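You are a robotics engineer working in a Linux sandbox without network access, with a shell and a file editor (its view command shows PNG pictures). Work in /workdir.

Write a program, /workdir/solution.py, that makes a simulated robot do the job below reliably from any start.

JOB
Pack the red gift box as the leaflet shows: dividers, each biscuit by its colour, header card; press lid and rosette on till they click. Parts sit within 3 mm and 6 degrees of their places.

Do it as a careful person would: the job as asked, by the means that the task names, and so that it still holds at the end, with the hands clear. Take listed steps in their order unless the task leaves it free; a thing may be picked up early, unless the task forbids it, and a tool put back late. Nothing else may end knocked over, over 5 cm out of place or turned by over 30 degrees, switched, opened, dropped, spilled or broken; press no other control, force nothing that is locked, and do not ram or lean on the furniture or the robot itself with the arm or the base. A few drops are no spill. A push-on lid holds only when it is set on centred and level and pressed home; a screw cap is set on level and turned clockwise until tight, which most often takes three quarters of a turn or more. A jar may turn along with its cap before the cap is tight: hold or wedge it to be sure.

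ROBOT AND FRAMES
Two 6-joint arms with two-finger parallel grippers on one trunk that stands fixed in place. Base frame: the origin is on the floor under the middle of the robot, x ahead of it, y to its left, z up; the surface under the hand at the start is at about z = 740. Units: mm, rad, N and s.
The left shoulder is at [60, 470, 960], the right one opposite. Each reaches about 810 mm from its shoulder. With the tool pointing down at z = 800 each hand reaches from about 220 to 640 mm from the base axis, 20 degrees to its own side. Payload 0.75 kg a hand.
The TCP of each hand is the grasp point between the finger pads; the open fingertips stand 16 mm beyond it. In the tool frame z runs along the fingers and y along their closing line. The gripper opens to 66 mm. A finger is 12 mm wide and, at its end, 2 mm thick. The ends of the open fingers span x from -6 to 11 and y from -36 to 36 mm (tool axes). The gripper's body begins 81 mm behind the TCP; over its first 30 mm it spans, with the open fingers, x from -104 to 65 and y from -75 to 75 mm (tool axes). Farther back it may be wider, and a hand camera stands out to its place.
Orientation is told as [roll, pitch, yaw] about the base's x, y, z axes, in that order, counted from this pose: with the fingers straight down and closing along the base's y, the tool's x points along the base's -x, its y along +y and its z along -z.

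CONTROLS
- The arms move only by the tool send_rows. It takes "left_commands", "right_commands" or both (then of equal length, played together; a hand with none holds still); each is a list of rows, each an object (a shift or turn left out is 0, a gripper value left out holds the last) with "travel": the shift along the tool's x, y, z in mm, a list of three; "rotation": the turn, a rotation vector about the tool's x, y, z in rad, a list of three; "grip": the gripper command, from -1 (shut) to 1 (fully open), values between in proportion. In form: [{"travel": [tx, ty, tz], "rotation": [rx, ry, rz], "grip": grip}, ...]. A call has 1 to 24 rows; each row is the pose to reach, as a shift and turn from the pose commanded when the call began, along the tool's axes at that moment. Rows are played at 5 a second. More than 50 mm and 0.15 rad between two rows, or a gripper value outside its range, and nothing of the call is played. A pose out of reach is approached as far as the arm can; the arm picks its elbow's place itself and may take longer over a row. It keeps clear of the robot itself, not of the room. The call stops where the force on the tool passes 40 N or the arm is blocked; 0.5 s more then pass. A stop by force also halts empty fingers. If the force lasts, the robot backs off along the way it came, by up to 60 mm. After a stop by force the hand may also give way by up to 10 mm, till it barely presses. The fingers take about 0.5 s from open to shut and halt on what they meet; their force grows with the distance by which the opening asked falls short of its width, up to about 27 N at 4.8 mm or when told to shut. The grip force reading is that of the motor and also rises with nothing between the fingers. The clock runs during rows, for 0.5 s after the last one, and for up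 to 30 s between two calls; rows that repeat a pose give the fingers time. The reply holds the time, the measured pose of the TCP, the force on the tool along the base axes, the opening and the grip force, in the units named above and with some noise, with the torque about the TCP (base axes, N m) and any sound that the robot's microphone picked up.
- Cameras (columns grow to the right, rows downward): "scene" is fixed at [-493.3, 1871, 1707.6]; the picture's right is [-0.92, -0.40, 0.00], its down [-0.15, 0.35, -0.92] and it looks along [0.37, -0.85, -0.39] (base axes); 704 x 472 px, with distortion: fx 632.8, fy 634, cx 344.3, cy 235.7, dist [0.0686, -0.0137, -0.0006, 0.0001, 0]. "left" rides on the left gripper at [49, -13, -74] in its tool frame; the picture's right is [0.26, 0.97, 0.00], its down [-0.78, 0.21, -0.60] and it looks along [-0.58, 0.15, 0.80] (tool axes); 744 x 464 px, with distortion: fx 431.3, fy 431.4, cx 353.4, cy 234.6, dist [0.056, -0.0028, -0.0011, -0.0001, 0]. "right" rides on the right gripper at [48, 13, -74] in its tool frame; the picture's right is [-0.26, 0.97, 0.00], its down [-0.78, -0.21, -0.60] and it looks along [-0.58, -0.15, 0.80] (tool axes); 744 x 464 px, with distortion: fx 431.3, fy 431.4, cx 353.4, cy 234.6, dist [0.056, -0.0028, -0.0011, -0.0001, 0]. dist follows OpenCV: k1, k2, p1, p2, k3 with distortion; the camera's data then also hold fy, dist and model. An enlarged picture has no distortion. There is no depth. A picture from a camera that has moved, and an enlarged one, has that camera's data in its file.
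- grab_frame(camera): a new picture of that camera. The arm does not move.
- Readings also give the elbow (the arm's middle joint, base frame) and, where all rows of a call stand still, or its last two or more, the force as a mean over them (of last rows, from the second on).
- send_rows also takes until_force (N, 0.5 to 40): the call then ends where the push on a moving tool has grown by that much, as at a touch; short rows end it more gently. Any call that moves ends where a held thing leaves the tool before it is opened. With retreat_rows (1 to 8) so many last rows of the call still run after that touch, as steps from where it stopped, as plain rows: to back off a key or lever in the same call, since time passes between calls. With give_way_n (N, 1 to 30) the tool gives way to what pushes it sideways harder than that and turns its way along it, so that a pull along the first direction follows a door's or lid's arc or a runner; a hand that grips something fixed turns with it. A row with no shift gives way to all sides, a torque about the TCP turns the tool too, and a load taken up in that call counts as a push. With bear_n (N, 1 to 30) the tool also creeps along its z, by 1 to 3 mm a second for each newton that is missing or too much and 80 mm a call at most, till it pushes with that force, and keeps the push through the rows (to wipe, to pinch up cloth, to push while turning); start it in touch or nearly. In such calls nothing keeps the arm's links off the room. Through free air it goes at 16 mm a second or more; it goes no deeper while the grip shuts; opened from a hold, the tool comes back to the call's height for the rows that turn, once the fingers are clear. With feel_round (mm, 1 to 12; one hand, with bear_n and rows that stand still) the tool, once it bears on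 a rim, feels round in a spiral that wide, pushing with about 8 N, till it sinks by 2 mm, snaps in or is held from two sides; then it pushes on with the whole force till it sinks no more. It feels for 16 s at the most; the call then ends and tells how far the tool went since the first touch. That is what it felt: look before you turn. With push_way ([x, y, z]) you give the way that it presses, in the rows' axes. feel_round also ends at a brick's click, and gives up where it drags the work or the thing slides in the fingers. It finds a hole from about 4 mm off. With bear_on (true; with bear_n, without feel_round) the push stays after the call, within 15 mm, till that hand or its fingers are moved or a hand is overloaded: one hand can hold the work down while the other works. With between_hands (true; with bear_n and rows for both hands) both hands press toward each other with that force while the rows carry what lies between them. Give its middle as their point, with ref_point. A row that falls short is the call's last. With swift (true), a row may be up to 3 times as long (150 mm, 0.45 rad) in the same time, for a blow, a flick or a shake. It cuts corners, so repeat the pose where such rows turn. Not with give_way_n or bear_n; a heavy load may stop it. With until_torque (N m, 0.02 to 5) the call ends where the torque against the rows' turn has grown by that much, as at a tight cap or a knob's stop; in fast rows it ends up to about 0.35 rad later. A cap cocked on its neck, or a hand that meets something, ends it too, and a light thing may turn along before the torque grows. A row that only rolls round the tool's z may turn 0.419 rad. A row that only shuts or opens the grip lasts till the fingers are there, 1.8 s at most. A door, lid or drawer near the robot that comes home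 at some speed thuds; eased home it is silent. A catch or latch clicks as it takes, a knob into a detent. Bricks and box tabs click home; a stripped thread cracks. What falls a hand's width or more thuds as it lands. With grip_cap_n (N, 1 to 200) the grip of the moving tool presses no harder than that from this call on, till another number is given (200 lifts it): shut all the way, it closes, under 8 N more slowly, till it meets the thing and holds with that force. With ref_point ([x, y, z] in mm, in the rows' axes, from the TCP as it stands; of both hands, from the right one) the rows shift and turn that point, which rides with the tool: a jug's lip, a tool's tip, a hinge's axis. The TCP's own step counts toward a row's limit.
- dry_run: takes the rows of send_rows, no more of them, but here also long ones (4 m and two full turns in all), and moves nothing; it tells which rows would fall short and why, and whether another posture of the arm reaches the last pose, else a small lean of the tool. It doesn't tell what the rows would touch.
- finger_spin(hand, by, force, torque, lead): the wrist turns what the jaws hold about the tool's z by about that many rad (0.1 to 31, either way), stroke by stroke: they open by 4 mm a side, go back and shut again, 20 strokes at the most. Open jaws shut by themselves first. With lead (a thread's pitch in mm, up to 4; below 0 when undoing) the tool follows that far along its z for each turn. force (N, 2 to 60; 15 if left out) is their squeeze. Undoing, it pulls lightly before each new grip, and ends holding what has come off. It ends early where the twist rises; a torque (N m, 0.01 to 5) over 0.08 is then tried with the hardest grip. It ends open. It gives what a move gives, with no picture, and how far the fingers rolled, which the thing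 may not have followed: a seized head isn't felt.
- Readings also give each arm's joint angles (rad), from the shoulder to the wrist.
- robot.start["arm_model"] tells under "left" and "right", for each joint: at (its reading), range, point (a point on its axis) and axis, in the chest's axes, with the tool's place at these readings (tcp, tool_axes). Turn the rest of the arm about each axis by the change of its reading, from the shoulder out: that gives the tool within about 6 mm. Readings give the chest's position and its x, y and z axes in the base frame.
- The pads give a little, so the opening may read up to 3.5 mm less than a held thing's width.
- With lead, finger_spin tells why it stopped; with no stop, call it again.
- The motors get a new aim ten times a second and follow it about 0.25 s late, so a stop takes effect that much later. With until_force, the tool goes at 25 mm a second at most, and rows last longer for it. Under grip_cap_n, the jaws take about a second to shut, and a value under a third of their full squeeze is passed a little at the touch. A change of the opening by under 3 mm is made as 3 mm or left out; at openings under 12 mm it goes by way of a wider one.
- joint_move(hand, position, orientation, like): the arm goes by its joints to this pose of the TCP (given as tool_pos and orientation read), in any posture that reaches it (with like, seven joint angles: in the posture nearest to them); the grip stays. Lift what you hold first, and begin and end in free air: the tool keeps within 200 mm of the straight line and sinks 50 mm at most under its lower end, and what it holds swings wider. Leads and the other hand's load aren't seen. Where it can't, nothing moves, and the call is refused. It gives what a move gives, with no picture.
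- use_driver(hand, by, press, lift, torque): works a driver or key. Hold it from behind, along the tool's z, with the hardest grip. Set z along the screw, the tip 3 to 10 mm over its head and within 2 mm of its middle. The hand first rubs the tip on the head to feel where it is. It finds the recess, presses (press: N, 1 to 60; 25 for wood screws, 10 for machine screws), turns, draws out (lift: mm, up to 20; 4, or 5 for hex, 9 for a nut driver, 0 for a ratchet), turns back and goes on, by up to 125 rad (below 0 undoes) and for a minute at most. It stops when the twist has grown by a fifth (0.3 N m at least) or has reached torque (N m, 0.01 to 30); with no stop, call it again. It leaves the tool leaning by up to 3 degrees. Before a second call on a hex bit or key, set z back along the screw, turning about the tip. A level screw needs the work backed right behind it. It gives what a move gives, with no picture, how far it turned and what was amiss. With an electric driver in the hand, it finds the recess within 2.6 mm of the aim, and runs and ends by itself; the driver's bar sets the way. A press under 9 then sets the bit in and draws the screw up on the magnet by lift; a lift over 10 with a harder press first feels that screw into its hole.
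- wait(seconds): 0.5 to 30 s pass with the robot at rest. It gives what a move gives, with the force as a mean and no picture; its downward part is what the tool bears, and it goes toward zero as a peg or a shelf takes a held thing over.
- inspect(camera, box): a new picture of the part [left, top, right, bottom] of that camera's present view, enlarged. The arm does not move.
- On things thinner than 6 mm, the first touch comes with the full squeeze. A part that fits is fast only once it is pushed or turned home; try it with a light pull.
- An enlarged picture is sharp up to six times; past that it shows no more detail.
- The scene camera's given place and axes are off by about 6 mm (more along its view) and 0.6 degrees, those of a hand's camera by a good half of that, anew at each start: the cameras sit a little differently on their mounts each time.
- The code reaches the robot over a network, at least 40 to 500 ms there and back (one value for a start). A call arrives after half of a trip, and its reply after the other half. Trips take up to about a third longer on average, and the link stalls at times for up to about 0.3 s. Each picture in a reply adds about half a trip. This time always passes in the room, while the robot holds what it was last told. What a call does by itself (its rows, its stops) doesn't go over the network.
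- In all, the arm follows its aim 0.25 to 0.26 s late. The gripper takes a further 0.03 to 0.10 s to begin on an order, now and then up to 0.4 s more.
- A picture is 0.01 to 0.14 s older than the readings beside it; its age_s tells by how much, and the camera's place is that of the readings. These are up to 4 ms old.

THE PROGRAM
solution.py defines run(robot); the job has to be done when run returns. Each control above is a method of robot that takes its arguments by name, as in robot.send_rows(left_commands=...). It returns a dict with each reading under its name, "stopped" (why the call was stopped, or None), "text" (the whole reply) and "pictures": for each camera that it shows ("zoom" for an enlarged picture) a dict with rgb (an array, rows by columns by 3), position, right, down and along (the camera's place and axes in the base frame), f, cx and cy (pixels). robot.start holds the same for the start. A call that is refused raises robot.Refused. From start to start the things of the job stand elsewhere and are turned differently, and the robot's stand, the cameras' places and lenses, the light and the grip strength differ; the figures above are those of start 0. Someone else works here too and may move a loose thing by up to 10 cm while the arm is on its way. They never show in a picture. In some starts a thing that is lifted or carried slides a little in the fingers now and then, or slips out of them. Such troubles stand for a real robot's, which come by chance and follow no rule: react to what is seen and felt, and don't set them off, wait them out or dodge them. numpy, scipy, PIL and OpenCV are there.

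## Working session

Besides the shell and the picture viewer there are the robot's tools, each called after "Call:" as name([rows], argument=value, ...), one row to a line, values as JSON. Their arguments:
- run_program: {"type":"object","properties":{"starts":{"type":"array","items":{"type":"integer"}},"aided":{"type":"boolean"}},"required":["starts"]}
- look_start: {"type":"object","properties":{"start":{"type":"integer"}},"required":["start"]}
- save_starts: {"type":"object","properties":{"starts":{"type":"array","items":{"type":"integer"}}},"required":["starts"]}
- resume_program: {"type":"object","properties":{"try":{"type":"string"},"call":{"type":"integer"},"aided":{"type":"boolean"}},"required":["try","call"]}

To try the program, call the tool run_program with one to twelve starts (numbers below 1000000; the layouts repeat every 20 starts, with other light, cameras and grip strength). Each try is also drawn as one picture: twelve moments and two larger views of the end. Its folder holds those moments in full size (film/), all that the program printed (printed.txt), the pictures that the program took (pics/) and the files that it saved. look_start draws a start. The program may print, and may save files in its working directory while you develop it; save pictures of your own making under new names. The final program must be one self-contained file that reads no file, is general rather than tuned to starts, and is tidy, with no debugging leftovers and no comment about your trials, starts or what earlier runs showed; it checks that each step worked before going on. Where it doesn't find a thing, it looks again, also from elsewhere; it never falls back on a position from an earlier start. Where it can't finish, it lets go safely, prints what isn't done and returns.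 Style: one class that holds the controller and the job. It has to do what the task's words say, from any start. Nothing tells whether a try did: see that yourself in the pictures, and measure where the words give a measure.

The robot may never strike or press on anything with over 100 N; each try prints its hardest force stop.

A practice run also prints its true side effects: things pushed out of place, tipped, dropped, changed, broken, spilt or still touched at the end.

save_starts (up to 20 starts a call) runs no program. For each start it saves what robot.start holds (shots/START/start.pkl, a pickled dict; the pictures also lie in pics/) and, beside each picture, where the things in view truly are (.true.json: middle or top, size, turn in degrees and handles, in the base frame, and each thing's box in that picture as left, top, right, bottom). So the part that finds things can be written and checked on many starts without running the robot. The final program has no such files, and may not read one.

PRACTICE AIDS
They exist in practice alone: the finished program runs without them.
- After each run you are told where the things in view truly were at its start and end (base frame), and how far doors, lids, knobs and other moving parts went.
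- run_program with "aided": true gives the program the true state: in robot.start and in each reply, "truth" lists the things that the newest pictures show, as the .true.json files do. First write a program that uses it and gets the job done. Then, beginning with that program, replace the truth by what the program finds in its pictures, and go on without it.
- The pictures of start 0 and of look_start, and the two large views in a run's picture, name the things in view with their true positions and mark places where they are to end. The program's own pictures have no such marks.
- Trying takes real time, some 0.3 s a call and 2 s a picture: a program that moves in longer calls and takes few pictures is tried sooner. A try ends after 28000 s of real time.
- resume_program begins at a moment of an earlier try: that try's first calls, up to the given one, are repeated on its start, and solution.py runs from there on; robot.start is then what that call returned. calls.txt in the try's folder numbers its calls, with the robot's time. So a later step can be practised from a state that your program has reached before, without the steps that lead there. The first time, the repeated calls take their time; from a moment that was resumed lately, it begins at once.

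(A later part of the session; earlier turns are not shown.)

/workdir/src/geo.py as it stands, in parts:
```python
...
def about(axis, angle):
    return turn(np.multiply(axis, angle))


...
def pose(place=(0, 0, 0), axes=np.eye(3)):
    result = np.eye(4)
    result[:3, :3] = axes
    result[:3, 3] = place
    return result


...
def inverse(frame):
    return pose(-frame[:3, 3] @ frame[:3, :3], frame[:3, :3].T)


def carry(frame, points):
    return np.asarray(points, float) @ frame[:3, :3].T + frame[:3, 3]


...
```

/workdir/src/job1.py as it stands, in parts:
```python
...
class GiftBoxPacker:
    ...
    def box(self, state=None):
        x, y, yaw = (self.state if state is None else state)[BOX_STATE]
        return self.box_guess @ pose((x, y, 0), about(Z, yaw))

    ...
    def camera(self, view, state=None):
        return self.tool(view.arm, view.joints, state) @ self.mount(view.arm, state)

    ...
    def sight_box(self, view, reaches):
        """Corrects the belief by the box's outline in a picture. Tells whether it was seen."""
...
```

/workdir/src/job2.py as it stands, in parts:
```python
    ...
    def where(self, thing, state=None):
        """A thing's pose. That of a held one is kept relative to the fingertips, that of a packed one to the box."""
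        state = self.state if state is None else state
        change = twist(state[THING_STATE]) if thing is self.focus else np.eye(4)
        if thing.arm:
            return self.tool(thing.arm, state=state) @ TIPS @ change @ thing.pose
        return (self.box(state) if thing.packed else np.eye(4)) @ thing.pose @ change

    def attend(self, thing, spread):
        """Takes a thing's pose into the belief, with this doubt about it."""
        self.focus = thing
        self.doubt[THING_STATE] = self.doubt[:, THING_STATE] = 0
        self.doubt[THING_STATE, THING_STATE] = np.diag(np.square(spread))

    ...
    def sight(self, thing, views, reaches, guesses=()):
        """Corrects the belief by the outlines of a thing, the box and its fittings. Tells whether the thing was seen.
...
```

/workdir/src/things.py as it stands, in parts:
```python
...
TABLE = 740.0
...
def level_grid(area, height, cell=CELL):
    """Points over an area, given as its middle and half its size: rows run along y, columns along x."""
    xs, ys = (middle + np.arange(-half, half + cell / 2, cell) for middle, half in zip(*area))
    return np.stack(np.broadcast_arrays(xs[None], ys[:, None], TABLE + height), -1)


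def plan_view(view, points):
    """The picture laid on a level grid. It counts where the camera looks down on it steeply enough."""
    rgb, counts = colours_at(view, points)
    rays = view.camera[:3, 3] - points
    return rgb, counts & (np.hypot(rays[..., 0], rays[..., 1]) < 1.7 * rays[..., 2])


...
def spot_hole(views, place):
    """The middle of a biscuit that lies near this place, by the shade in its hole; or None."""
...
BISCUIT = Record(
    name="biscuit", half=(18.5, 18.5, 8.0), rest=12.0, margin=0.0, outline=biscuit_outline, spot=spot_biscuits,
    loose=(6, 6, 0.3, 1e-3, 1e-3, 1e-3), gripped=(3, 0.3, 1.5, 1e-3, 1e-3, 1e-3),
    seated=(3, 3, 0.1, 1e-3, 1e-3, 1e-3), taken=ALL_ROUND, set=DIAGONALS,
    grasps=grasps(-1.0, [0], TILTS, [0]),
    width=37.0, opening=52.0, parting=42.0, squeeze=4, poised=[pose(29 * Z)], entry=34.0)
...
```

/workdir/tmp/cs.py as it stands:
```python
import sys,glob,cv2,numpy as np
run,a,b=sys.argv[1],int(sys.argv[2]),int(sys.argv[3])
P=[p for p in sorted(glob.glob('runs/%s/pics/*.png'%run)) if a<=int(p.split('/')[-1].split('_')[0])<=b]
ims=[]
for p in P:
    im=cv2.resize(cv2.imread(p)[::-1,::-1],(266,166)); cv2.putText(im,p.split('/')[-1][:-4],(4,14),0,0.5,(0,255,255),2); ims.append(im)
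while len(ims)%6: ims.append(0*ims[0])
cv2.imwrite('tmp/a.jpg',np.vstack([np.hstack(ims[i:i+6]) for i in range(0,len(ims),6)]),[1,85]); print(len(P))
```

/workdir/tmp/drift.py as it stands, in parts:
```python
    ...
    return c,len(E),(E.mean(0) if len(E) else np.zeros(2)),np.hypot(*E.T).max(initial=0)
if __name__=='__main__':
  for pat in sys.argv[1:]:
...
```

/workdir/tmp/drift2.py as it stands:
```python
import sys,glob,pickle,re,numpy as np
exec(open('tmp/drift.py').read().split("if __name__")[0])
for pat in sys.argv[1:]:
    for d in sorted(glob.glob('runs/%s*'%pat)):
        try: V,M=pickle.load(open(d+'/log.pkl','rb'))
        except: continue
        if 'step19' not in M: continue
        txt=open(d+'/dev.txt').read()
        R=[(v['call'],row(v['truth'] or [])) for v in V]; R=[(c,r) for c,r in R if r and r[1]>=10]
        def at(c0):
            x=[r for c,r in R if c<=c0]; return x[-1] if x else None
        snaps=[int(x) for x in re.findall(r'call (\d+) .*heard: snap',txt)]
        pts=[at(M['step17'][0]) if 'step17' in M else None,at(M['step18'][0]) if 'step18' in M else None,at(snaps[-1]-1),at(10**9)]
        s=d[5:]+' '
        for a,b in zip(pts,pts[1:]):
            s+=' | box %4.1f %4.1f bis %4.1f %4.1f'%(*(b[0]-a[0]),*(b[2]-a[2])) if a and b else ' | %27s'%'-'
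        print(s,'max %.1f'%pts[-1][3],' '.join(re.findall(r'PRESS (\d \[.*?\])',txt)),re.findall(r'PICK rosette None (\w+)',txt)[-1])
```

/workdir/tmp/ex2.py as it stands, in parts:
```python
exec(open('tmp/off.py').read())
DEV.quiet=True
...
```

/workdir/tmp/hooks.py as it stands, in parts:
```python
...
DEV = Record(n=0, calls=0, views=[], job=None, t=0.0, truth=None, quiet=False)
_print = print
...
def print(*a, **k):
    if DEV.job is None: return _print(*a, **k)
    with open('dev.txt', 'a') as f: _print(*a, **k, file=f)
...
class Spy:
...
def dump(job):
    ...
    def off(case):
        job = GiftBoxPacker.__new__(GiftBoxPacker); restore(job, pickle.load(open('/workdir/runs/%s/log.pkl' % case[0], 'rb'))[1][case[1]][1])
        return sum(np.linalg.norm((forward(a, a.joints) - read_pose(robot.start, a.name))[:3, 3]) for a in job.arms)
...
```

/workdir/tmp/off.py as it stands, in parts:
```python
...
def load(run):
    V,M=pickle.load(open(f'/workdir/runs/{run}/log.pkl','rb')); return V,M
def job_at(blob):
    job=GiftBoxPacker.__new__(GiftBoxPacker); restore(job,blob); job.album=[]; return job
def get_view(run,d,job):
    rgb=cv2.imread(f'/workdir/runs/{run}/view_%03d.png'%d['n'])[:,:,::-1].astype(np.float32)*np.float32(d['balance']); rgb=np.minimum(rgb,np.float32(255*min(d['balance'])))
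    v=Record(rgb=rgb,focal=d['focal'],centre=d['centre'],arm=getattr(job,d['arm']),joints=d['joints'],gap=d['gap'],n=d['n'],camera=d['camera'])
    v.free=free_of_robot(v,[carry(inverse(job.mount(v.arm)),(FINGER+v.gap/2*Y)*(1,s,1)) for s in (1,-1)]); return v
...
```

```bash
cd /workdir && cat > tmp/exd.py <<'EOF'
import sys,glob,pickle,numpy as np,copy
exec(open('tmp/off.py').read())
DEV.quiet=True
def pairs(run):
    V,M=load(run)
    if 'step16' not in M or not V[-1]['truth']: return
    lo,hi=M['step16'][0],M.get('step17',M['end'])[0]
    E=[v for v in V if v['who']=='examine' and lo<=v['call']<=hi]
    for a,b in zip(E,E[1:]):
        if a['arm']=='left' and b['arm']=='right' and b['n']==a['n']+1: yield V,a,b
def setup(run,V,a,b):
    job=job_at(b['state']); views=[get_view(run,d,job) for d in (a,b)]
    views[0].camera=job.camera(views[0]); job.sight_box(views[1],(4,2,1))
    T={}
    for d in (a,b):
        for t in d['truth'] or []: T[t['name'],tuple(t['centre'])]=t
    return job,views,list(T.values())
def truths(job,T):
    B=job.box(); D=[]
    for t in T:
        if 'divider' in t['name']:
            p=carry(inverse(B),t['centre'])[:2]; D.append(p-np.array([np.sign(p[0])*24,0] if 'long' in t['name'] else [0,np.round(p[1]/48)*48]))
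    e=np.mean(D,0); out=[]
    for i,step in enumerate(job.steps):
        if step.kind is BISCUIT and step.thing is not None:
            C=[(carry(inverse(B),t['centre'])[:2]-e-step.place[:2,3],t['yaw']) for t in T if 'biscuit' in t['name']]
            c=min(C,key=lambda c:np.linalg.norm(c[0]))
            if np.linalg.norm(c[0])<8: out.append((i,step,*c))
    return out
if __name__=='__main__':
  R=[]
  for pat in sys.argv[2:]:
    for d in sorted(glob.glob('runs/%s*/log.pkl'%pat)):
        run=d.split('/')[1]
        try: P=list(pairs(run))
        except Exception as e: continue
        for k,(V,a,b) in enumerate(P):
          try:
            job,views,T=setup(run,V,a,b); tr=truths(job,T)
          except Exception as e: _print(run,repr(e)); break
          for i,step,c,yaw in tr:
            th=step.thing; th.pose=step.place.copy()
            at=job.where(th)[:3,3]
            pts=level_grid((at[:2],(20,20)),at[2]-TABLE+5.5,0.4); rad=np.linalg.norm(pts[...,:2]-at[:2],axis=-1)
            shown=[plan_view(v,pts)[1][rad<15].mean()>0.95 for v in views]
            place=spot_hole(views,at)
            if place is None: continue
            st,db=job.state.copy(),job.doubt.copy()
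            hole=carry(inverse(job.box()),place)[:2]-step.place[:2,3]; res=[]
            for s in (0.2,1.0):
                th.pose=pose(carry(inverse(job.box()),place),step.place[:3,:3]); job.attend(th,np.multiply(BISCUIT.seated,s))
                ok=job.sight(th,views,(1.5,0.8)); res.append((ok,(th.pose-step.place)[:2,3].copy()))
                if s==0.2: 
                    cen=carry(job.box(),step.place[:3,3]+np.r_[c,0])
                    g=level_grid(((0,0),(24,24)),0,0.4)*(1,1,0); g=g@about(Z,np.radians(yaw)).T+cen+5.5*Z
                    for v in views: v.camera=job.camera(v)
                    crops=[plan_view(v,g) for v in views]; eyes=[v.camera[:3,3]-cen for v in views]
                job.state,job.doubt=st.copy(),db.copy()
            R.append(dict(run=run,k=k,i=i,colour=th.colour,true=c,yaw=yaw,hole=hole,both=res[0],line=res[1],shown=shown,crops=[(r.astype(np.uint8),m) for r,m in crops],eyes=eyes,cell=step.place[:2,3]))
        _print(run,len(P),len(R),flush=True)
  pickle.dump(R,open(sys.argv[1],'wb'))
EOF
(timeout 560 python tmp/exd.py tmp/exA.pkl 061 > tmp/exA.txt 2>&1 &) ; timeout 560 python tmp/exd.py tmp/exB.pkl 054 049 047 043 2>&1 | tail -40; cat tmp/exA.txt | tail -13
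```

```text
054_start60 2 17
054_start61 4 54
054_start62 3 80
054_start63 4 111
054_start64 4 147
054_start65 2 165
054_start67 3 190
054_start68 2 206
054_start69 4 245
054_start70 3 271
054_start71 3 293
054_start72 2 310
049_start43 3 335
049_start44 0 335
049_start48 3 357
049_start50 2 377
049_start51 3 404
049_start53 2 420
049_start55 2 435
049_start56 3 461
049_start58 7 502
049_start59 4 528
047_start1000 2 545
047_start1008 2 561
047_start1021 2 578
047_start1022 4 610
047_start1046 2 628
047_start1057 0 628
043_start38 6 677
043_start42 3 699
043_start45 4 733
043_start47 2 749
043_start49 3 773
043_start52 3 799
043_start54 2 816
043_start66 3 842
061_start73 4 33
061_start81 3 57
061_start86 3 83
061_start87 3 108
061_start88 4 139
061_start90 2 158
061_start92 4 193
061_start94 3 215
061_start95 6 256
061_start97 2 275
061_start98 3 301
061_start99 2 318
```

```bash
cd /workdir && cat > tmp/exs.py <<'EOF'
import pickle,numpy as np,cv2
np.set_printoptions(precision=2,suppress=True,linewidth=200)
R=pickle.load(open('tmp/exA.pkl','rb'))+pickle.load(open('tmp/exB.pkl','rb'))
R=[r for r in R if r['both'][0] and r['line'][0]]
T=np.array([r['true'] for r in R]); H=np.array([r['hole'] for r in R]); B=np.array([r['both'][1] for r in R]); L=np.array([r['line'][1] for r in R]); yaw=np.radians([r['yaw'] for r in R]); C=np.array([r['colour'] for r in R]); n=np.array([sum(r['shown']) for r in R]); I=np.array([r['i'] for r in R])
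print(len(R))
for nm,A in (('hole',H),('both',B),('line',L),('mean',(H+L)/2)):
    E=A-T; c,s=np.cos(yaw),np.sin(yaw); Eb=np.column_stack([c*E[:,0]+s*E[:,1],-s*E[:,0]+c*E[:,1]])
    print(nm,'mean',E.mean(0),'std',E.std(0),'two views',E[n==2].mean(0),E[n==2].std(0),'one',E[n==1].mean(0),E[n==1].std(0),'body',Eb.mean(0))
    for col in sorted(set(C)): k=C==col; print('   ',col,k.sum(),E[k].mean(0),E[k].std(0),'body',Eb[k].mean(0),Eb[k].std(0))
ims=[]
for col in sorted(set(C)):
    row=[]
    S=[c for r in R if r['colour']==col for c in r['crops'] if c[1].mean()>0.95]
    row.append(np.mean([c[0] for c in S],0).astype(np.uint8))
    for c in S[::len(S)//9][:9]: row.append(c[0])
    row=[cv2.resize(x,(150,150)) for x in row]
    for x in row: cv2.drawMarker(x,(75,75),(255,255,0),0,6)
    ims.append(np.hstack(row))
cv2.imwrite('tmp/a.jpg',np.vstack(ims)[:,:,::-1],[1,92])
EOF
python tmp/exs.py
```

```text
1157
hole mean [-0.23 -0.23] std [0.6  0.73] two views [-0.25 -0.22] [0.58 0.67] one [-0.15 -0.26] [0.64 0.92] body [0.12 0.01]
    brown 294 [-0.16 -0.42] [0.58 0.75] body [0.4 0.3] [0.7  0.61]
    green 347 [-0.14 -0.17] [0.58 0.63] body [-0.03 -0.12] [0.6  0.64]
    pink 179 [-0.6  -0.21] [0.62 0.81] body [-0.61 -0.44] [0.68 0.63]
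    white 337 [-0.19 -0.13] [0.54 0.72] body [0.41 0.13] [0.58 0.59]
both mean [-0.26 -0.08] std [0.58 0.6 ] two views [-0.26 -0.08] [0.58 0.58] one [-0.25 -0.11] [0.55 0.65] body [ 0.09 -0.13]
    brown 294 [-0.41 -0.03] [0.56 0.58] body [ 0.23 -0.24] [0.61 0.58]
    green 347 [-0.17 -0.11] [0.56 0.57] body [0.06 0.22] [0.57 0.55]
    pink 179 [-0.09 -0.1 ] [0.55 0.6 ] body [-0.05 -0.11] [0.59 0.56]
    white 337 [-0.31 -0.1 ] [0.59 0.64] body [ 0.07 -0.39] [0.66 0.52]
line mean [-0.27 -0.06] std [0.62 0.62] two views [-0.26 -0.06] [0.62 0.6 ] one [-0.28 -0.09] [0.62 0.69] body [ 0.08 -0.16]
    brown 294 [-0.46  0.05] [0.58 0.61] body [ 0.2  -0.34] [0.62 0.6 ]
    green 347 [-0.17 -0.1 ] [0.59 0.58] body [0.06 0.25] [0.59 0.55]
    pink 179 [-0.01 -0.1 ] [0.56 0.61] body [ 0.04 -0.08] [0.6  0.58]
    white 337 [-0.34 -0.1 ] [0.64 0.67] body [ 0.02 -0.46] [0.71 0.53]
mean mean [-0.25 -0.15] std [0.52 0.59] two views [-0.26 -0.14] [0.52 0.57] one [-0.22 -0.18] [0.52 0.68] body [ 0.1  -0.07]
    brown 294 [-0.31 -0.19] [0.53 0.58] body [ 0.3  -0.02] [0.6  0.53]
    green 347 [-0.15 -0.14] [0.52 0.57] body [0.02 0.07] [0.56 0.56]
    pink 179 [-0.31 -0.15] [0.54 0.64] body [-0.29 -0.26] [0.61 0.55]
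    white 337 [-0.26 -0.12] [0.49 0.6 ] body [ 0.21 -0.17] [0.59 0.52]
```

View /workdir/tmp/a.jpg

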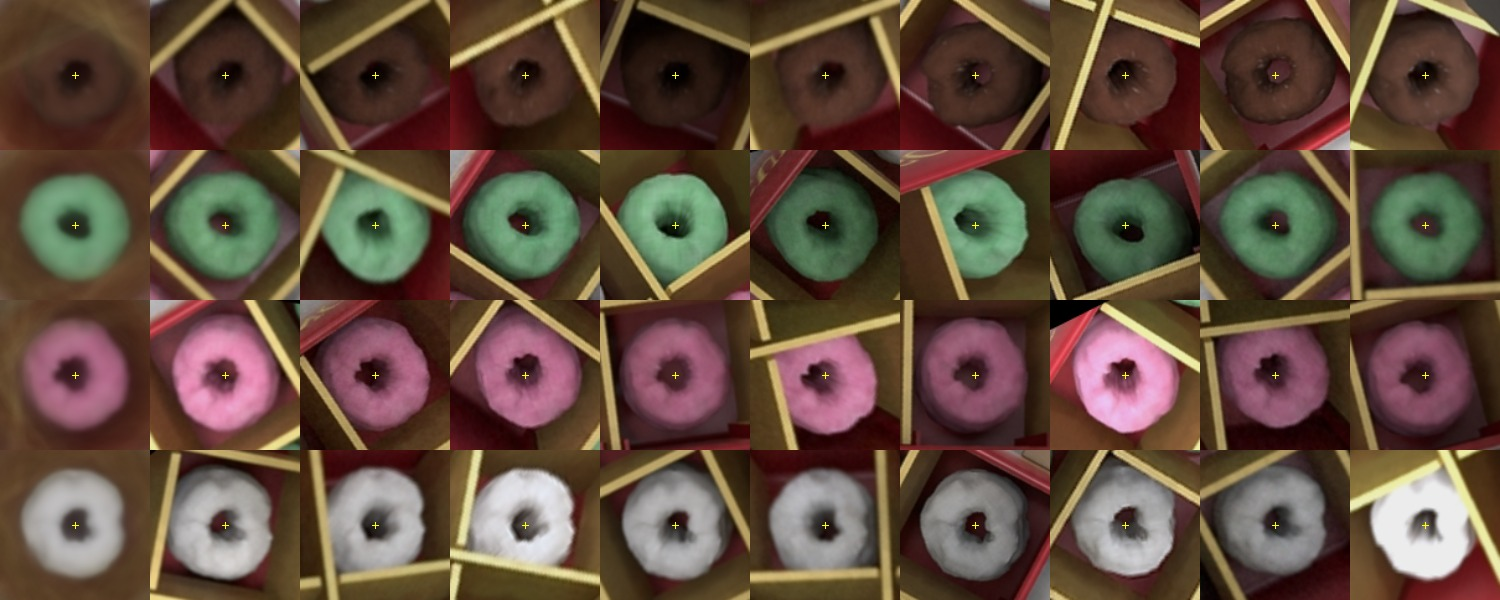

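```bash
cd /workdir && cat > tmp/map.py <<'EOF'
import sys,glob
run=sys.argv[1]
C=[l.split() for l in open('runs/%s/calls.txt'%run)]
I=[c for c in C if c[3]=='inspect']; P=sorted(int(p.split('/')[-1].split('_')[0]) for p in glob.glob('runs/%s/pics/*_zoom.png'%run))
print(len(I),len(P)); print(' '.join('%d:%s'%(p,c[0]) for p,c in zip(P,I) if p>=int(sys.argv[2])))
EOF
python tmp/map.py 062_start2021 760; python tmp/cs.py 062_start2021 794 930; cat > solution.py <<'EOF'
def run(robot):
    for thing in robot.start.get("truth", []):
        print(thing["name"], thing["centre"])
EOF
```

```text
258 258
761:700 762:701 765:704 768:707 770:709 780:719 785:723 788:726 791:729 793:731 808:746 813:751 818:755 819:756 829:766 830:767 832:769 833:770 838:775 839:776 841:778 842:779 846:783 847:784 849:786 861:798 862:799 864:801 865:802 869:805 870:806 878:814 879:815 881:817 892:828 893:829 895:831 896:832 899:835 900:836 903:839 904:840 908:844 909:845 911:847 923:858 924:859
37
```

View /workdir/tmp/a.jpg

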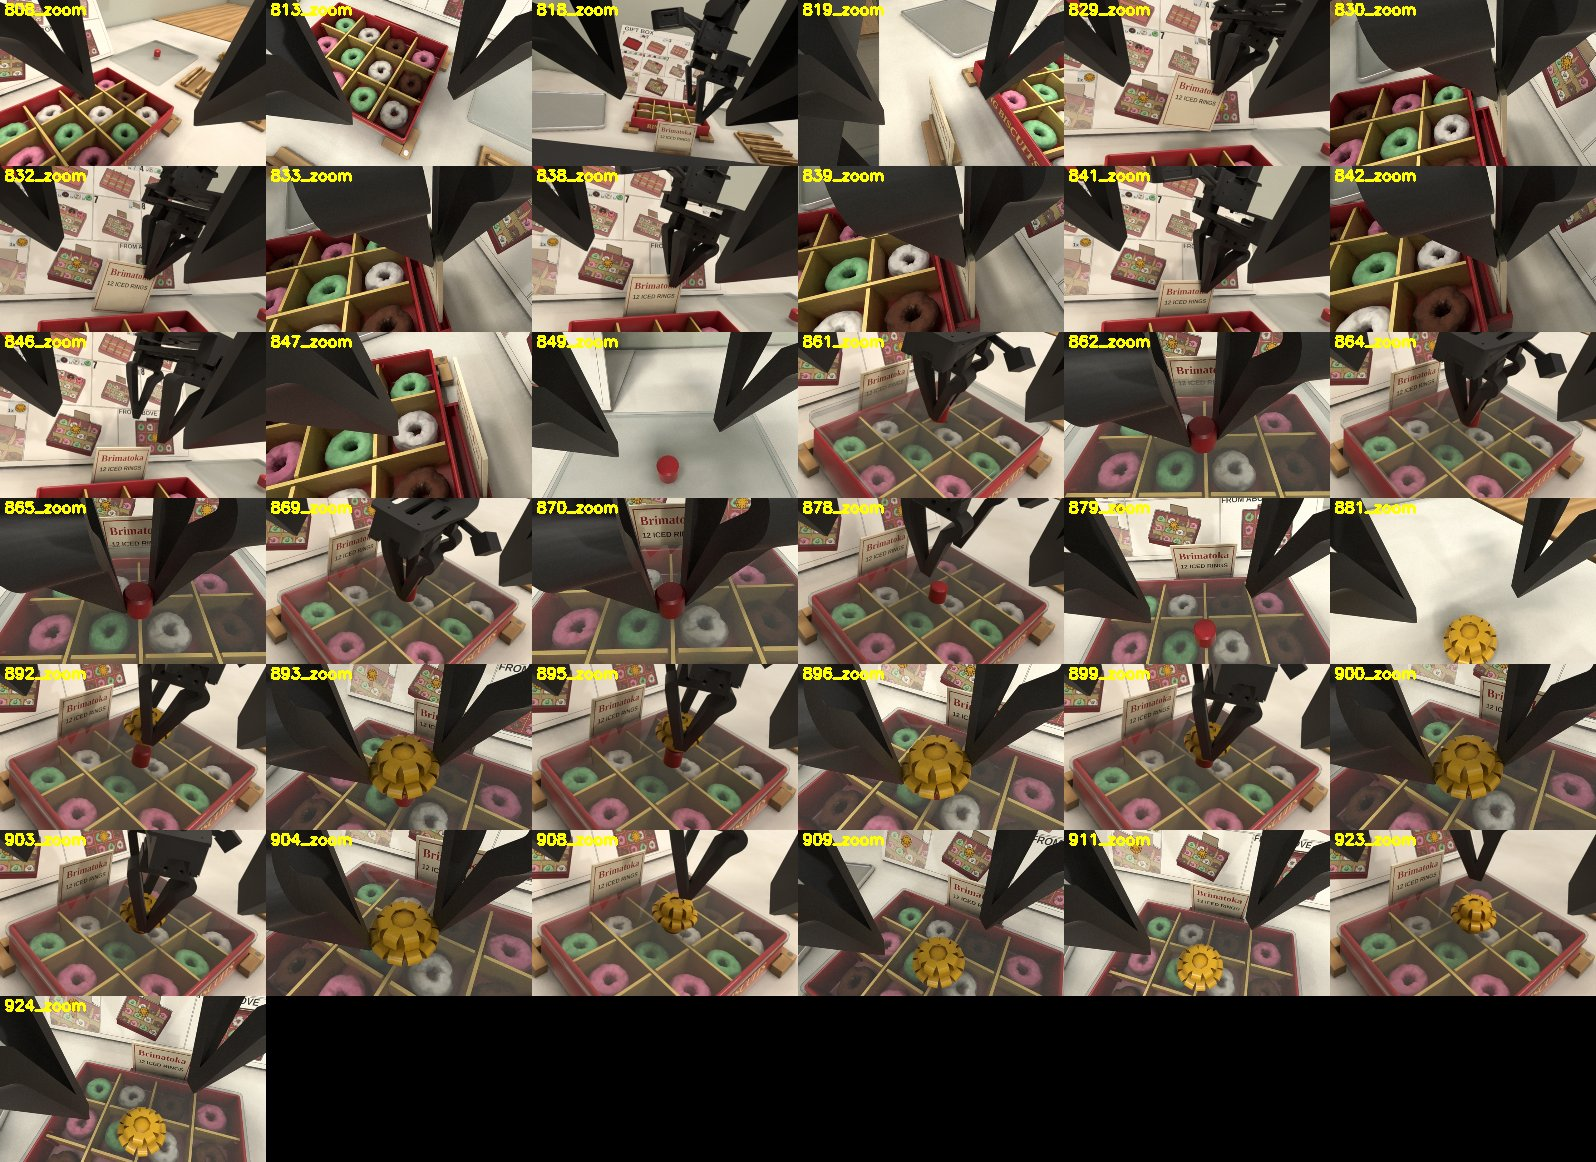

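```bash
cd /workdir && cp tmp/final_062.py solution.py && for n in 861 864 869 878 892 895 899 903 908 923; do python -c "
import json;d=json.load(open('runs/062_start2021/pics/${n}_zoom.json'));print($n,d['position'],d['along'],d['f'],d['cx'],d['cy'])"; done; python - <<'EOF'
import cv2,numpy as np,json
def get(n):
    d=json.load(open('/workdir/runs/062_start2021/pics/%d_zoom.json'%n)); im=cv2.imread('/workdir/runs/062_start2021/pics/%d_zoom.png'%n)
    s=620/d['f']; M=np.array([[s,0,400-s*d['cx']],[0,s,420-s*d['cy']]])
    return cv2.warpAffine(im,M,(900,560),flags=cv2.INTER_CUBIC)[::-1,::-1]
def ana(a,b):
    g=lambda i:cv2.cvtColor(get(i),cv2.COLOR_BGR2GRAY)
    A,B=g(a),g(b); return np.clip(128+3*(A.astype(int)-B),0,255).astype(np.uint8)
cv2.imwrite('/workdir/tmp/a.jpg',np.vstack([np.hstack([ana(861,869),ana(869,878)]),np.hstack([ana(878,908),ana(908,923)])]),[1,90])
EOF
```

```text
861 [289.8, 95.7, 975.1] [0.6235, -0.6877, -0.372] 824.0 413.3 441.0
864 [289.7, 95.5, 975.2] [0.6233, -0.6882, -0.3714] 832.3 415.6 445.0
869 [289.5, 95.0, 975.8] [0.623, -0.6893, -0.3699] 842.8 403.8 451.6
878 [289.3, 94.8, 976.2] [0.6229, -0.69, -0.3687] 840.6 408.5 450.1
892 [289.2, 94.9, 976.5] [0.6232, -0.6902, -0.3678] 880.9 406.4 471.7
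895 [289.2, 94.9, 976.5] [0.6232, -0.6902, -0.3677] 880.9 406.4 471.7
899 [289.2, 94.9, 976.6] [0.6233, -0.6902, -0.3676] 880.9 406.4 471.7
903 [289.1, 94.9, 976.7] [0.6234, -0.6902, -0.3674] 880.9 404.4 471.7
908 [289.1, 94.9, 976.7] [0.6234, -0.6902, -0.3674] 880.9 404.4 471.7
923 [289.1, 94.9, 976.8] [0.6236, -0.6902, -0.3671] 878.5 403.2 471.1
```

View /workdir/tmp/a.jpg

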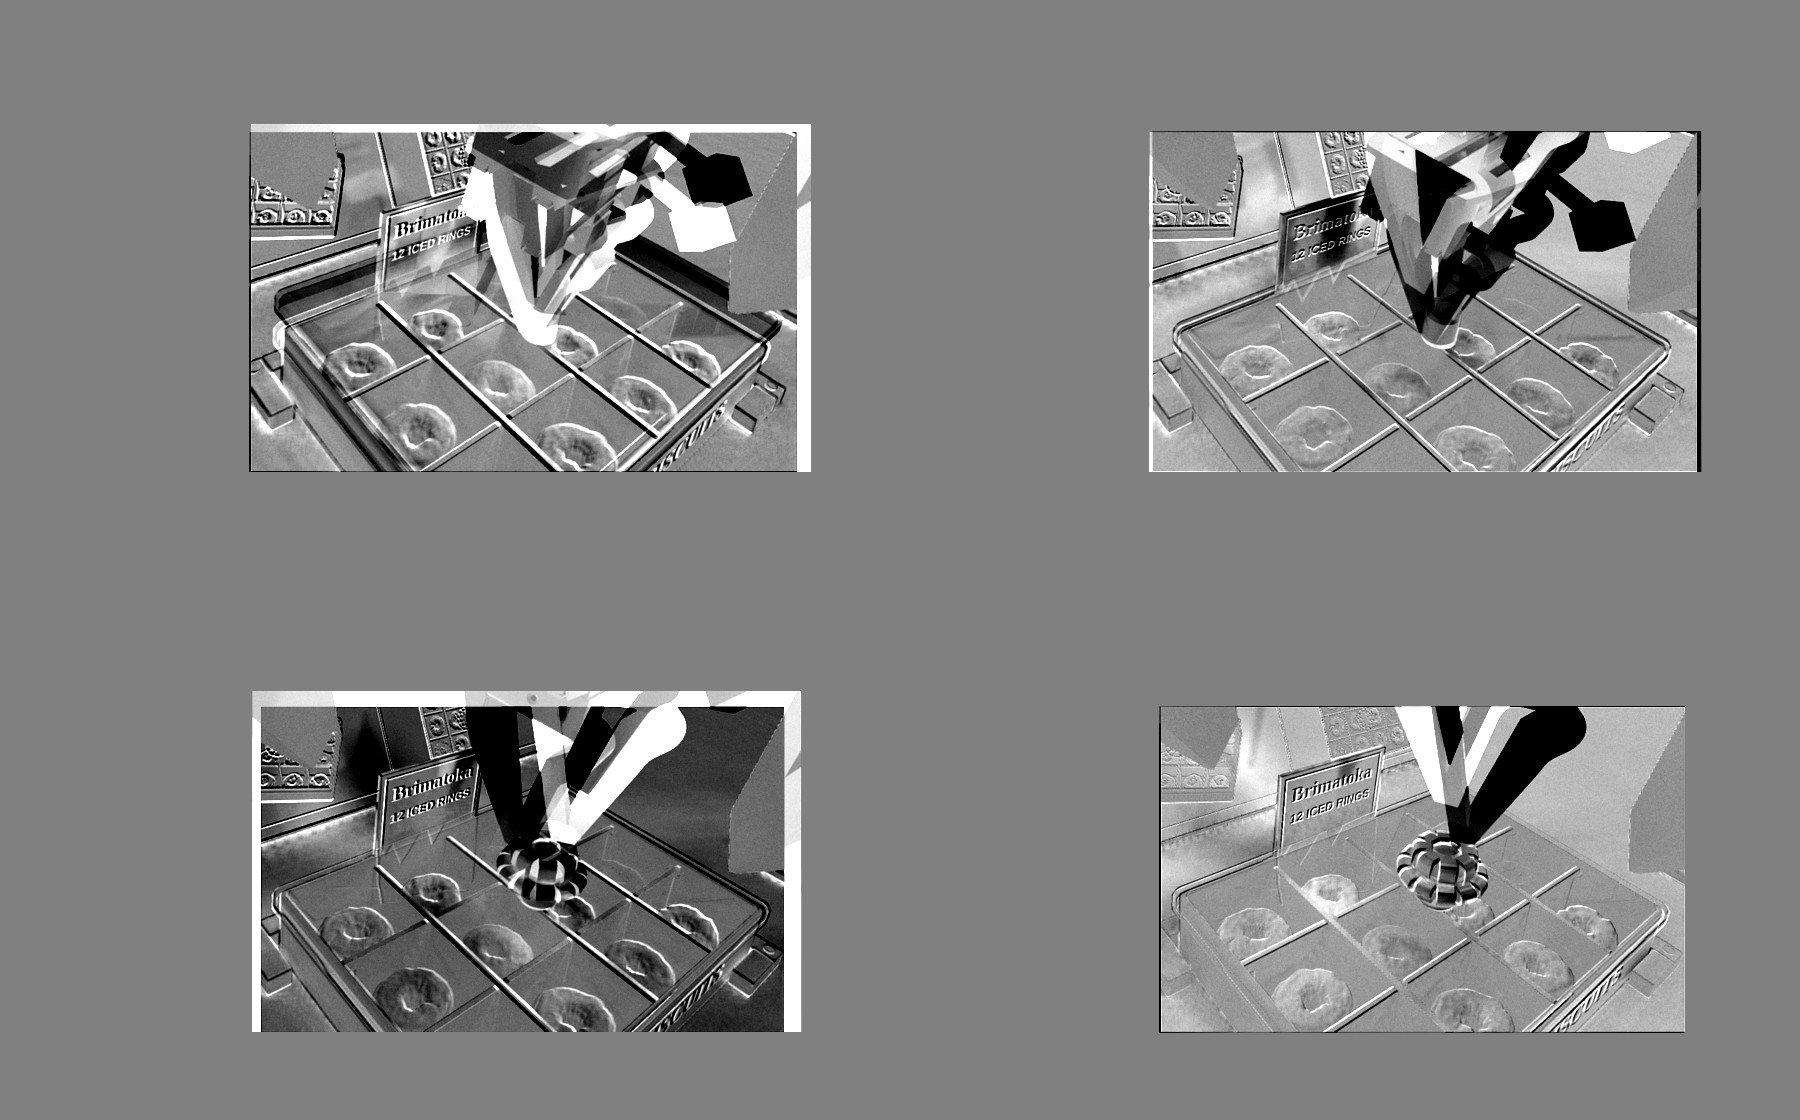

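```bash
cd /workdir && python - <<'EOF'
import cv2,numpy as np,json
np.set_printoptions(precision=2,suppress=True,linewidth=200)
def get(n):
    d=json.load(open('/workdir/runs/062_start2021/pics/%d_zoom.json'%n)); im=cv2.imread('/workdir/runs/062_start2021/pics/%d_zoom.png'%n)
    s=620/d['f']; M=np.array([[s,0,400-s*d['cx']],[0,s,420-s*d['cy']]])
    g=cv2.cvtColor(cv2.warpAffine(im,M,(900,560),flags=cv2.INTER_CUBIC)[::-1,::-1].copy(),cv2.COLOR_BGR2GRAY).astype(np.float32)
    g=np.log(g+10); return g-cv2.GaussianBlur(g,(0,0),6)
P={'blockL':(275,410,13),'blockR':(762,400,13),'cross1':(430,352,10),'cross2':(497,420,10),'cross3':(570,378,10),'bis1':(358,365,16),'bis2':(420,437,18),'bis3':(503,385,16),'bis4':(645,400,14),'bis5':(436,328,12)}
def sh(A,B,x,y,r):
    t=A[y-r:y+r+1,x-r:x+r+1]; s=cv2.matchTemplate(B[y-r-5:y+r+6,x-r-5:x+r+6],t,cv2.TM_CCOEFF_NORMED); j,i=np.unravel_index(s[1:-1,1:-1].argmax(),(9,9)); i+=1;j+=1
    f=lambda a,b,c:0.5*(a-c)/(a-2*b+c); return np.array([i-5+f(*s[j,i-1:i+2]),j-5+f(*s[j-1:j+2,i])])
N=[861,864,869,878,892,899,903,908,923]
print(list(P))
for a,b in zip(N,N[1:]):
    A,B=get(a),get(b); S=np.array([sh(A,B,*p) for p in P.values()]); print(a,b,'block',S[:2].mean(0),'cross-block',S[2:5].mean(0)-S[:2].mean(0),'bis-cross',S[5:].mean(0)-S[2:5].mean(0),S[5:].std(0))
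EOF
```

```text
['blockL', 'blockR', 'cross1', 'cross2', 'cross3', 'bis1', 'bis2', 'bis3', 'bis4', 'bis5']
861 864 block [-0.46  0.72] cross-block [-0.16  0.01] bis-cross [0.09 0.13] [0.17 0.12]
864 869 block [-1.54  1.63] cross-block [-0.58  0.3 ] bis-cross [0.11 0.01] [0.28 0.12]
869 878 block [-0.84  1.53] cross-block [1.13 0.04] bis-cross [0.04 0.08] [0.28 0.2 ]
878 892 block [1.2  0.81] cross-block [-1.55  0.84] bis-cross [-0.29 -0.22] [0.39 0.18]
892 899 block [0.22 0.29] cross-block [-0.57  0.1 ] bis-cross [-0.   -0.15] [0.15 0.11]
899 903 block [-0.51  0.1 ] cross-block [-1.58 -0.78] bis-cross [ 0.37 -0.05] [0.41 0.17]
903 908 block [0.13 0.19] cross-block [-0.18 -0.08] bis-cross [ 0.06 -0.04] [0.09 0.06]
908 923 block [-0.54  0.6 ] cross-block [1.57 0.34] bis-cross [ 0.06 -0.11] [0.13 0.12]
```

```bash
cd /workdir && python tmp/drift2.py 061 054 | cut -c1-140; cat > solution.py <<'EOF'
def run(robot):
    for thing in robot.start.get("truth", []):
        print(thing["name"], thing["centre"])
EOF
```

```text
061_start73  | box  1.0  1.3 bis  0.0  0.0 | box -2.0 -1.7 bis  0.3 -0.1 | box  0.0  0.0 bis -0.1  0.0 max 2.4 5 [ 1.  3. -1.] 3 [ 0. -1.  0
061_start81  | box -1.0  0.0 bis  0.9  0.0 | box  2.0  1.3 bis -0.6  0.0 | box  0.0  0.3 bis  0.0 -0.2 max 1.2 5 [ 0.  1. -2.] 3 [-1. -2.  0
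061_start86  | box  0.0 -0.3 bis -0.4 -0.4 | box  1.0  1.0 bis  0.2 -0.2 | box  0.0  0.0 bis  0.0 -0.1 max 1.9 5 [-2. -2. -2.] 3 [3. 3. 0.] 
061_start87  | box  0.0 -0.3 bis  0.0  0.2 | box  2.5  3.0 bis  0.1 -0.6 | box -0.5  0.0 bis -0.0  0.5 max 2.1 5 [-5. -7. -5.] 3 [-13.  14. 
061_start88  | box -1.0  0.0 bis  0.4  0.0 | box  1.0  0.3 bis -0.1  0.4 | box  0.0  0.7 bis  0.1 -0.5 max 1.9 4 [-7. -9. -4.] 4 [-7. -8. -1
061_start90  | box  1.0  0.3 bis -0.6  0.3 | box  0.0  0.0 bis  0.5  0.2 | box  0.0  0.0 bis  0.0  0.0 max 1.4 4 [-2. -2. -3.] 3 [-1. -2. -0
061_start92  | box  0.0  0.0 bis  0.0  0.0 | box  3.0  1.0 bis -0.3  0.0 | box  0.0  0.0 bis  0.0 -0.2 max 1.6 5 [ 2.  2. -3.] 4 [11.  9.  3
061_start94  | box  0.0  0.0 bis -0.4 -0.1 | box  0.0  1.0 bis  0.5 -0.1 | box  0.0  0.0 bis -0.4 -0.1 max 1.4 5 [5. 5. 0.] 4 [2. 0. 0.] rig
061_start95  | box  0.0  0.3 bis  0.1  0.2 | box  3.0  1.7 bis  0.0 -0.0 | box  0.0  0.0 bis  0.0  0.0 max 1.3 6 [ 3.  2. -4.] 3 [-14. -13. 
061_start97  | box  0.0  1.0 bis -0.3 -0.3 | box  2.0  0.0 bis -0.1  0.2 | box  0.0  0.0 bis  0.2  0.0 max 1.0 5 [-10.  -8.  -4.] 3 [-6. -5.
061_start98  | box  0.0 -0.3 bis -0.1  0.2 | box  0.0  0.0 bis  0.0  0.0 | box  0.0  0.0 bis  0.0  0.0 max 2.2 4 [ 2.  1. -2.] 4 [-15. -15. 
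061_start99  | box -1.0 -0.3 bis  0.4  0.1 | box  1.0  0.3 bis -0.2 -0.1 | box  0.0 -0.3 bis  0.0  0.2 max 1.4 5 [ 0.  0. -1.] 4 [11. 11.  2
054_start60  | box  3.0  2.7 bis -0.8 -0.0 | box  0.0 -1.0 bis -0.1 -0.1 | box  0.0  0.3 bis  0.4  0.0 max 2.0 1 [ -8. -10.  16.] 1 [ 2.  3.
054_start61  | box  1.5 -0.3 bis  0.4  0.2 | box -0.5  0.7 bis -0.0 -0.0 | box  0.0  0.0 bis -0.4 -0.3 max 2.2 2 [-12. -10.  23.] 1 [ 4.  3.
054_start62  | box  1.0 -0.7 bis -0.5  0.4 | box  0.0  1.3 bis  0.1 -0.2 | box -0.5 -0.3 bis  0.2  0.2 max 1.5 2 [-12. -17.  21.] 1 [-1.  1.
054_start63  | box  3.0  2.0 bis -0.9 -0.2 | box  0.0 -0.7 bis  0.1  0.1 | box -0.5 -0.3 bis  0.1  0.2 max 1.8 1 [-10. -10.  15.] 1 [-2. -1.
054_start64  | box  2.0  1.3 bis -0.3  0.1 | box  0.0 -1.0 bis -0.5  0.1 | box  1.0  1.3 bis -0.2  0.1 max 1.9 1 [ -9. -11.  15.] 1 [-3. -4.
054_start65  | box  3.0  2.3 bis -0.6  0.3 | box  0.0  0.0 bis  0.0 -0.3 | box  0.0  0.0 bis -0.2 -0.4 max 2.1 1 [-3. -3. 16.] 1 [ 3.  3. 18
054_start67  | box  0.0 -0.3 bis -0.1  0.2 | box  1.0 -1.3 bis -0.5  0.2 | box  0.0 -1.0 bis  0.5  0.2 max 1.7 1 [-13. -16.  17.] 1 [-5.  7.
054_start68  | box  3.0  1.0 bis -0.9  0.5 | box -1.0 -1.0 bis  0.4 -0.3 | box  0.5  1.0 bis -0.0 -0.5 max 2.1 2 [ -9. -11.   1.] 1 [ 2.  3.
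054_start69  | box  1.0 -0.7 bis  0.0  0.2 | box  0.0  1.0 bis  0.0 -0.2 | box -0.5 -0.7 bis -0.2  0.1 max 2.2 1 [-13. -15.  17.] 1 [-5. -4.
054_start70  | box  0.5  0.7 bis -0.2 -0.2 | box  0.5  0.3 bis  0.0  0.2 | box  1.5  1.7 bis -0.5 -0.7 max 2.4 1 [-4. -4. 16.] 4 [-5. -4. 34
054_start71  | box  1.0  1.0 bis  0.5 -0.2 | box -1.0 -1.0 bis  0.3  0.1 | box  1.0  0.7 bis -0.6 -0.1 max 2.2 2 [-5. -5. 22.] 1 [ 5.  4. 19
054_start72  | box  3.0  2.7 bis -0.2 -0.0 | box -1.5 -1.0 bis -0.2  0.1 | box  0.0  0.7 bis  0.5 -0.4 max 1.2 1 [-10.  -6.  17.] 1 [-1. -2.
```

Call:
resume_program(try="062_start2021", call=751, aided=true)

```text
start 2021: the program ran to its end; ended at 1591 s after 0 calls; force stops 0; side effects: none; picture: runs/063_start2021/film.png
truly, at the start (base frame, mm): long divider middle [364.0, -350.0, 762.0], turned -90.0 degrees; long divider middle [396.0, -350.0, 762.0], turned -90.0 degrees; short divider middle [268.0, -350.0, 762.0], turned -90.0 degrees; short divider middle [300.0, -350.0, 762.0], turned -90.0 degrees; short divider middle [332.0, -350.0, 762.0], turned -90.0 degrees; iced biscuit middle [412.0, 250.0, 752.0], turned -120.0 degrees; iced biscuit middle [390.0, 104.0, 752.0], turned -25.0 degrees; iced biscuit middle [368.0, 166.0, 752.0], turned -8.0 degrees; iced biscuit middle [326.0, 295.0, 752.0], turned 54.0 degrees; iced biscuit middle [433.0, 189.0, 752.0], turned 45.0 degrees; iced biscuit middle [391.0, 313.0, 752.0], turned -178.0 degrees; iced biscuit middle [348.0, 229.0, 752.0], turned -27.0 degrees; iced biscuit middle [494.0, 208.0, 752.0], turned -73.0 degrees; iced biscuit middle [476.0, 270.0, 752.0], turned 146.0 degrees; iced biscuit middle [451.0, 121.0, 752.0], turned -94.0 degrees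; iced biscuit middle [516.0, 142.0, 752.0], turned -102.0 degrees
truly, at the end (base frame, mm): long divider middle [465.0, -107.0, 758.0], turned -90.0 degrees; long divider middle [417.0, -107.0, 758.0], turned -90.0 degrees; short divider middle [441.0, -155.0, 758.0], turned 180.0 degrees; short divider middle [441.0, -59.0, 758.0], turned 180.0 degrees; short divider middle [441.0, -107.0, 758.0], turned -180.0 degrees; iced biscuit middle [393.0, -35.0, 752.0], turned -135.0 degrees; iced biscuit middle [393.0, -82.0, 752.0], turned -26.0 degrees; iced biscuit middle [490.0, -34.0, 752.0], turned 6.0 degrees; iced biscuit middle [394.0, -177.0, 752.0], turned -7.0 degrees; iced biscuit middle [442.0, -34.0, 752.0], turned 45.0 degrees; iced biscuit middle [393.0, -132.0, 752.0], turned 122.0 degrees; iced biscuit middle [441.0, -130.0, 752.0], turned -72.0 degrees; iced biscuit middle [442.0, -179.0, 752.0], turned -134.0 degrees; iced biscuit middle [442.0, -82.0, 752.0], turned 131.0 degrees; iced biscuit middle [491.0, -81.0, 752.0], turned -123.0 degrees; iced biscuit middle [490.0, -130.0, 752.0], turned -132.0 degrees
long divider [465.0, -107.0, 758.0]
long divider [417.0, -107.0, 758.0]
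short divider [441.0, -155.0, 758.0]
short divider [441.0, -59.0, 758.0]
short divider [441.0, -107.0, 758.0]
iced biscuit [393.0, -35.0, 752.0]
iced biscuit [393.0, -82.0, 752.0]
iced biscuit [490.0, -34.0, 752.0]
iced biscuit [394.0, -177.0, 752.0]
iced biscuit [442.0, -34.0, 752.0]
iced biscuit [393.0, -132.0, 752.0]
iced biscuit [441.0, -130.0, 752.0]
iced biscuit [442.0, -179.0, 752.0]
iced biscuit [442.0, -82.0, 752.0]
iced biscuit [491.0, -81.0, 752.0]
iced biscuit [490.0, -130.0, 752.0]
```

```bash
cd /workdir && cp tmp/final_062.py solution.py && cat > tmp/exs2.py <<'EOF'
import pickle,numpy as np,sys
np.set_printoptions(precision=2,suppress=True,linewidth=200)
R=sum((pickle.load(open(f,'rb')) for f in sys.argv[1:]),[])
R=[r for r in R if r['both'][0] and r['line'][0]]
T=np.array([r['true'] for r in R]); H=np.array([r['hole'] for r in R]); B=np.array([r['both'][1] for r in R]); L=np.array([r['line'][1] for r in R]); C=np.array([r['colour'] for r in R])
S=np.array([np.mean([e[:2]/e[2] for e,s in zip(r['eyes'],r['shown']) if s],0) for r in R]); cell=np.array([r['cell'] for r in R]); run=np.array([r['run'] for r in R])
print('slope mean',S.mean(0),S.std(0))
for nm,A in (('hole',H),('line',L),('both',B)):
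  for col in [None]+sorted(set(C)):
    k=np.ones(len(C),bool) if col is None else C==col
    E=(A-T)[k]; M=np.vstack([np.column_stack([S[k,0],np.ones(k.sum()),np.zeros(k.sum()),cell[k,0]/50]),np.column_stack([S[k,1],np.zeros(k.sum()),np.ones(k.sum()),cell[k,1]/50])])[:,:4 if col is None else 3]
    p=np.linalg.lstsq(M,E.T.ravel(),rcond=None)[0]; print(nm,col,p,(E.T.ravel()-M@p).reshape(2,-1).std(1))
for w in (0,.2,.3,.4,.5,.6): E=w*H+(1-w)*L-T; print(w,E.std(0),np.sqrt((E**2).sum(1).mean()).round(3),np.percentile(np.hypot(*E.T),[90,99]))
E=.4*H+.6*L-T
m=np.array([E[run==r].mean(0) for r in set(run)]); print('run means std',m.std(0)); 
res=E.copy()
for r in set(run): res[run==r]-=E[run==r].mean(0)
print('within',res.std(0))
print('gain',np.polyfit(T.ravel(),(.4*H+.6*L).ravel(),1))
EOF
python tmp/exs2.py tmp/exA.pkl tmp/exB.pkl; sed -n 340,395p solution.py; sed -n '/^def box_outline/,/^def card_outline/p' solution.py
```

```text
slope mean [-0.48  0.09] [0.21 0.34]
hole None [-0.74 -0.54 -0.14 -0.26] [0.6  0.68]
hole brown [-0.56 -0.44 -0.31] [0.6 0.7]
hole green [-0.12 -0.19 -0.18] [0.58 0.63]
hole pink [ 0.49 -0.39 -0.26] [0.59 0.8 ]
hole white [-0.19 -0.28 -0.1 ] [0.55 0.71]
line None [-0.06 -0.28 -0.05 -0.1 ] [0.62 0.61]
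line brown [ 0.52 -0.2  -0.06] [0.55 0.59]
line green [ 0.17 -0.09 -0.09] [0.58 0.58]
line pink [ 0.01 -0.01 -0.1 ] [0.56 0.61]
line white [-0.31 -0.49 -0.05] [0.64 0.66]
both None [-0.19 -0.33 -0.05 -0.13] [0.58 0.58]
both brown [ 0.32 -0.25 -0.09] [0.54 0.58]
both green [ 0.11 -0.11 -0.1 ] [0.56 0.57]
both pink [ 0.08 -0.05 -0.11] [0.55 0.6 ]
both white [-0.33 -0.48 -0.05] [0.59 0.63]
0 [0.62 0.62] 0.918 [1.39 2.13]
0.2 [0.56 0.59] 0.859 [1.31 1.98]
0.3 [0.54 0.58] 0.843 [1.29 1.88]
0.4 [0.53 0.58] 0.836 [1.27 1.85]
0.5 [0.52 0.59] 0.84 [1.27 1.85]
0.6 [0.52 0.61] 0.854 [1.31 1.87]
run means std [0.25 0.33]
within [0.46 0.47]
gain [ 0.72 -0.18]
def fit(layout, mean, doubt, reaches, start=None):
    """Finds the unknowns that lay outlines on pictures.

    layout(unknowns) lists (view, outline, the outline's pose in that camera's frame). The unknowns are
    expected about the mean with the covariance doubt; reaches are the search widths in mm, round by round.
    For each outline the result counts the points expected and hit: all of them, and those that face x, y and z.
    """
    root, count = np.linalg.cholesky(doubt), len(mean)
    state = np.zeros(count) if start is None else np.linalg.solve(root, start - mean)
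    information, items = np.eye(count), layout(mean + root @ state)
    for index, reach in enumerate(reaches):
        if index == 0 or reach > 4:
            nearby = [layout(mean + root @ (state + step)) for step in 1e-3 * np.eye(count)]
            motions = [np.column_stack([small_twist(near[i][2] @ inverse(placed)) / 1e-3 for near in nearby])
                       for i, (_, _, placed) in enumerate(items)]
        matches = [find_edges(view, outline(inverse(placed)[:3, 3]), placed, reach) for view, outline, placed in items]
        for share in (0.6, 0.3, 0.15):
            information, pull = np.eye(count), state.copy()
            for (view, _, placed), match, motion in zip(items, matches, motions):
                error, slope = misses(view, match, placed)
                scale = np.maximum(max(share * match.width, 0.6), 2 * match.rough)
                crowd = 1 + np.bincount(match.group)[match.group] / 4.0
                weight = 1 / (1 + (error / scale) ** 2) ** 2 / (crowd * np.maximum(0.25, 0.3 * scale) ** 2)
                slope = slope @ motion
                information += slope.T @ (slope * weight[:, None])
                pull += slope.T @ (weight * error)
            state = state - np.linalg.solve(information, pull)
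            items = layout(mean + root @ state)
    errors = [misses(view, match, placed)[0] for (view, _, placed), match in zip(items, matches)]
    hits = np.array([(np.abs(error) < max(1.2, 0.4 * match.width) + match.rough) @ match.facing
                     for error, match in zip(errors, matches)])
    return Record(values=mean + root @ state, doubt=root @ np.linalg.solve(information, root.T), items=items,
                  matches=matches, errors=errors, hits=hits, expected=np.array([m.expected for m in matches]),
                  strain=float(state @ state))


# ---------------------------------------------------------------- the things

TABLE = 740.0
TABLE_TOP = (490.0, 0.0), (290.0, 620.0)
WORKPLACE = 238.0, 560.0
CELL = 1.5
GLANCING = 0.6
LEAFLET = Record(half_width=210.0, length=300.0, lean=0.525)
ICINGS = {"brown": is_brown, "pink": is_pink, "green": is_green, "white": is_white}
ICING_EDGES = {colour: white_edge if test is is_white else icing_edge(test) for colour, test in ICINGS.items()}
CARD_FRAME = 33.65, 31.7
KNOB = 16.5
BISCUIT_RINGS = [(12.4, 2.5, 5.8), (11.5, -1.4, 6.7)]
ROSETTE_RINGS = [(18.3, 0.0, 3.4), (12.0, 7.0, 3.4), (9.0, -10.0, 3.4)]
FINGER = np.array([(-1, 0, 16), (8, 0, 16), (-1, 2, 16), (9, 2, 16),
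                   (-25, 6, -48), (-25, 26, -48), (21, 28, -45), (18, 8, -45)])
BOX = Record(half=(74.1, 98.2), height=36.5, wall=3.0, floor=4.0, pitch=48.0, pocket=87.6, pocket_top=20.5)


def finger_outline(gap):
def box_outline(eye):
    """The box's silhouette, without the pocket and without the foot of a wall that is seen at a glancing angle."""
    half_x, half_y = BOX.half
    edges = prism(eye, rectangle(half_x - 1, half_y - 1), Z, 1.5, BOX.height - 1, red_edge, bevel=1.0, trim=3.0)
    for edge in edges:
        points, rays = edge.points, eye - edge.points
        outward = np.sum(rays * edge.outward * (1, 1, 0), 1)
        thin(edge, ((points[:, 0] < half_x - 3) | (np.abs(points[:, 1]) > 44))
             & ((points[:, 2] > 2) | (outward > GLANCING * rays[:, 2])))
    return edges


def divider_outline(thing, eye):
    """In the wooden rack only the upper part shows; in the box, or from the divider's own plane, only the top."""
    _, length, height = thing.kind.half
    corners = [(0, length, -height), (0, length, height), (0, -length, height), (0, -length, -height)]
    test = yellow_edge if thing.packed or thing.lodged or thing.arm else gold_edge
    edges = prism(eye, corners, X, -1.2, 1.2, test, spacing=2.5, trim=2.0)
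    edgewise = abs(eye[0]) < 0.25 * np.linalg.norm(eye)
    lowest = height - 1 if thing.packed or thing.lodged or edgewise else -height - 1 if thing.arm else -8
    for edge in edges:
        thin(edge, edge.points[:, 2] > lowest)
    return edges


def card_outline(thing, eye):
```

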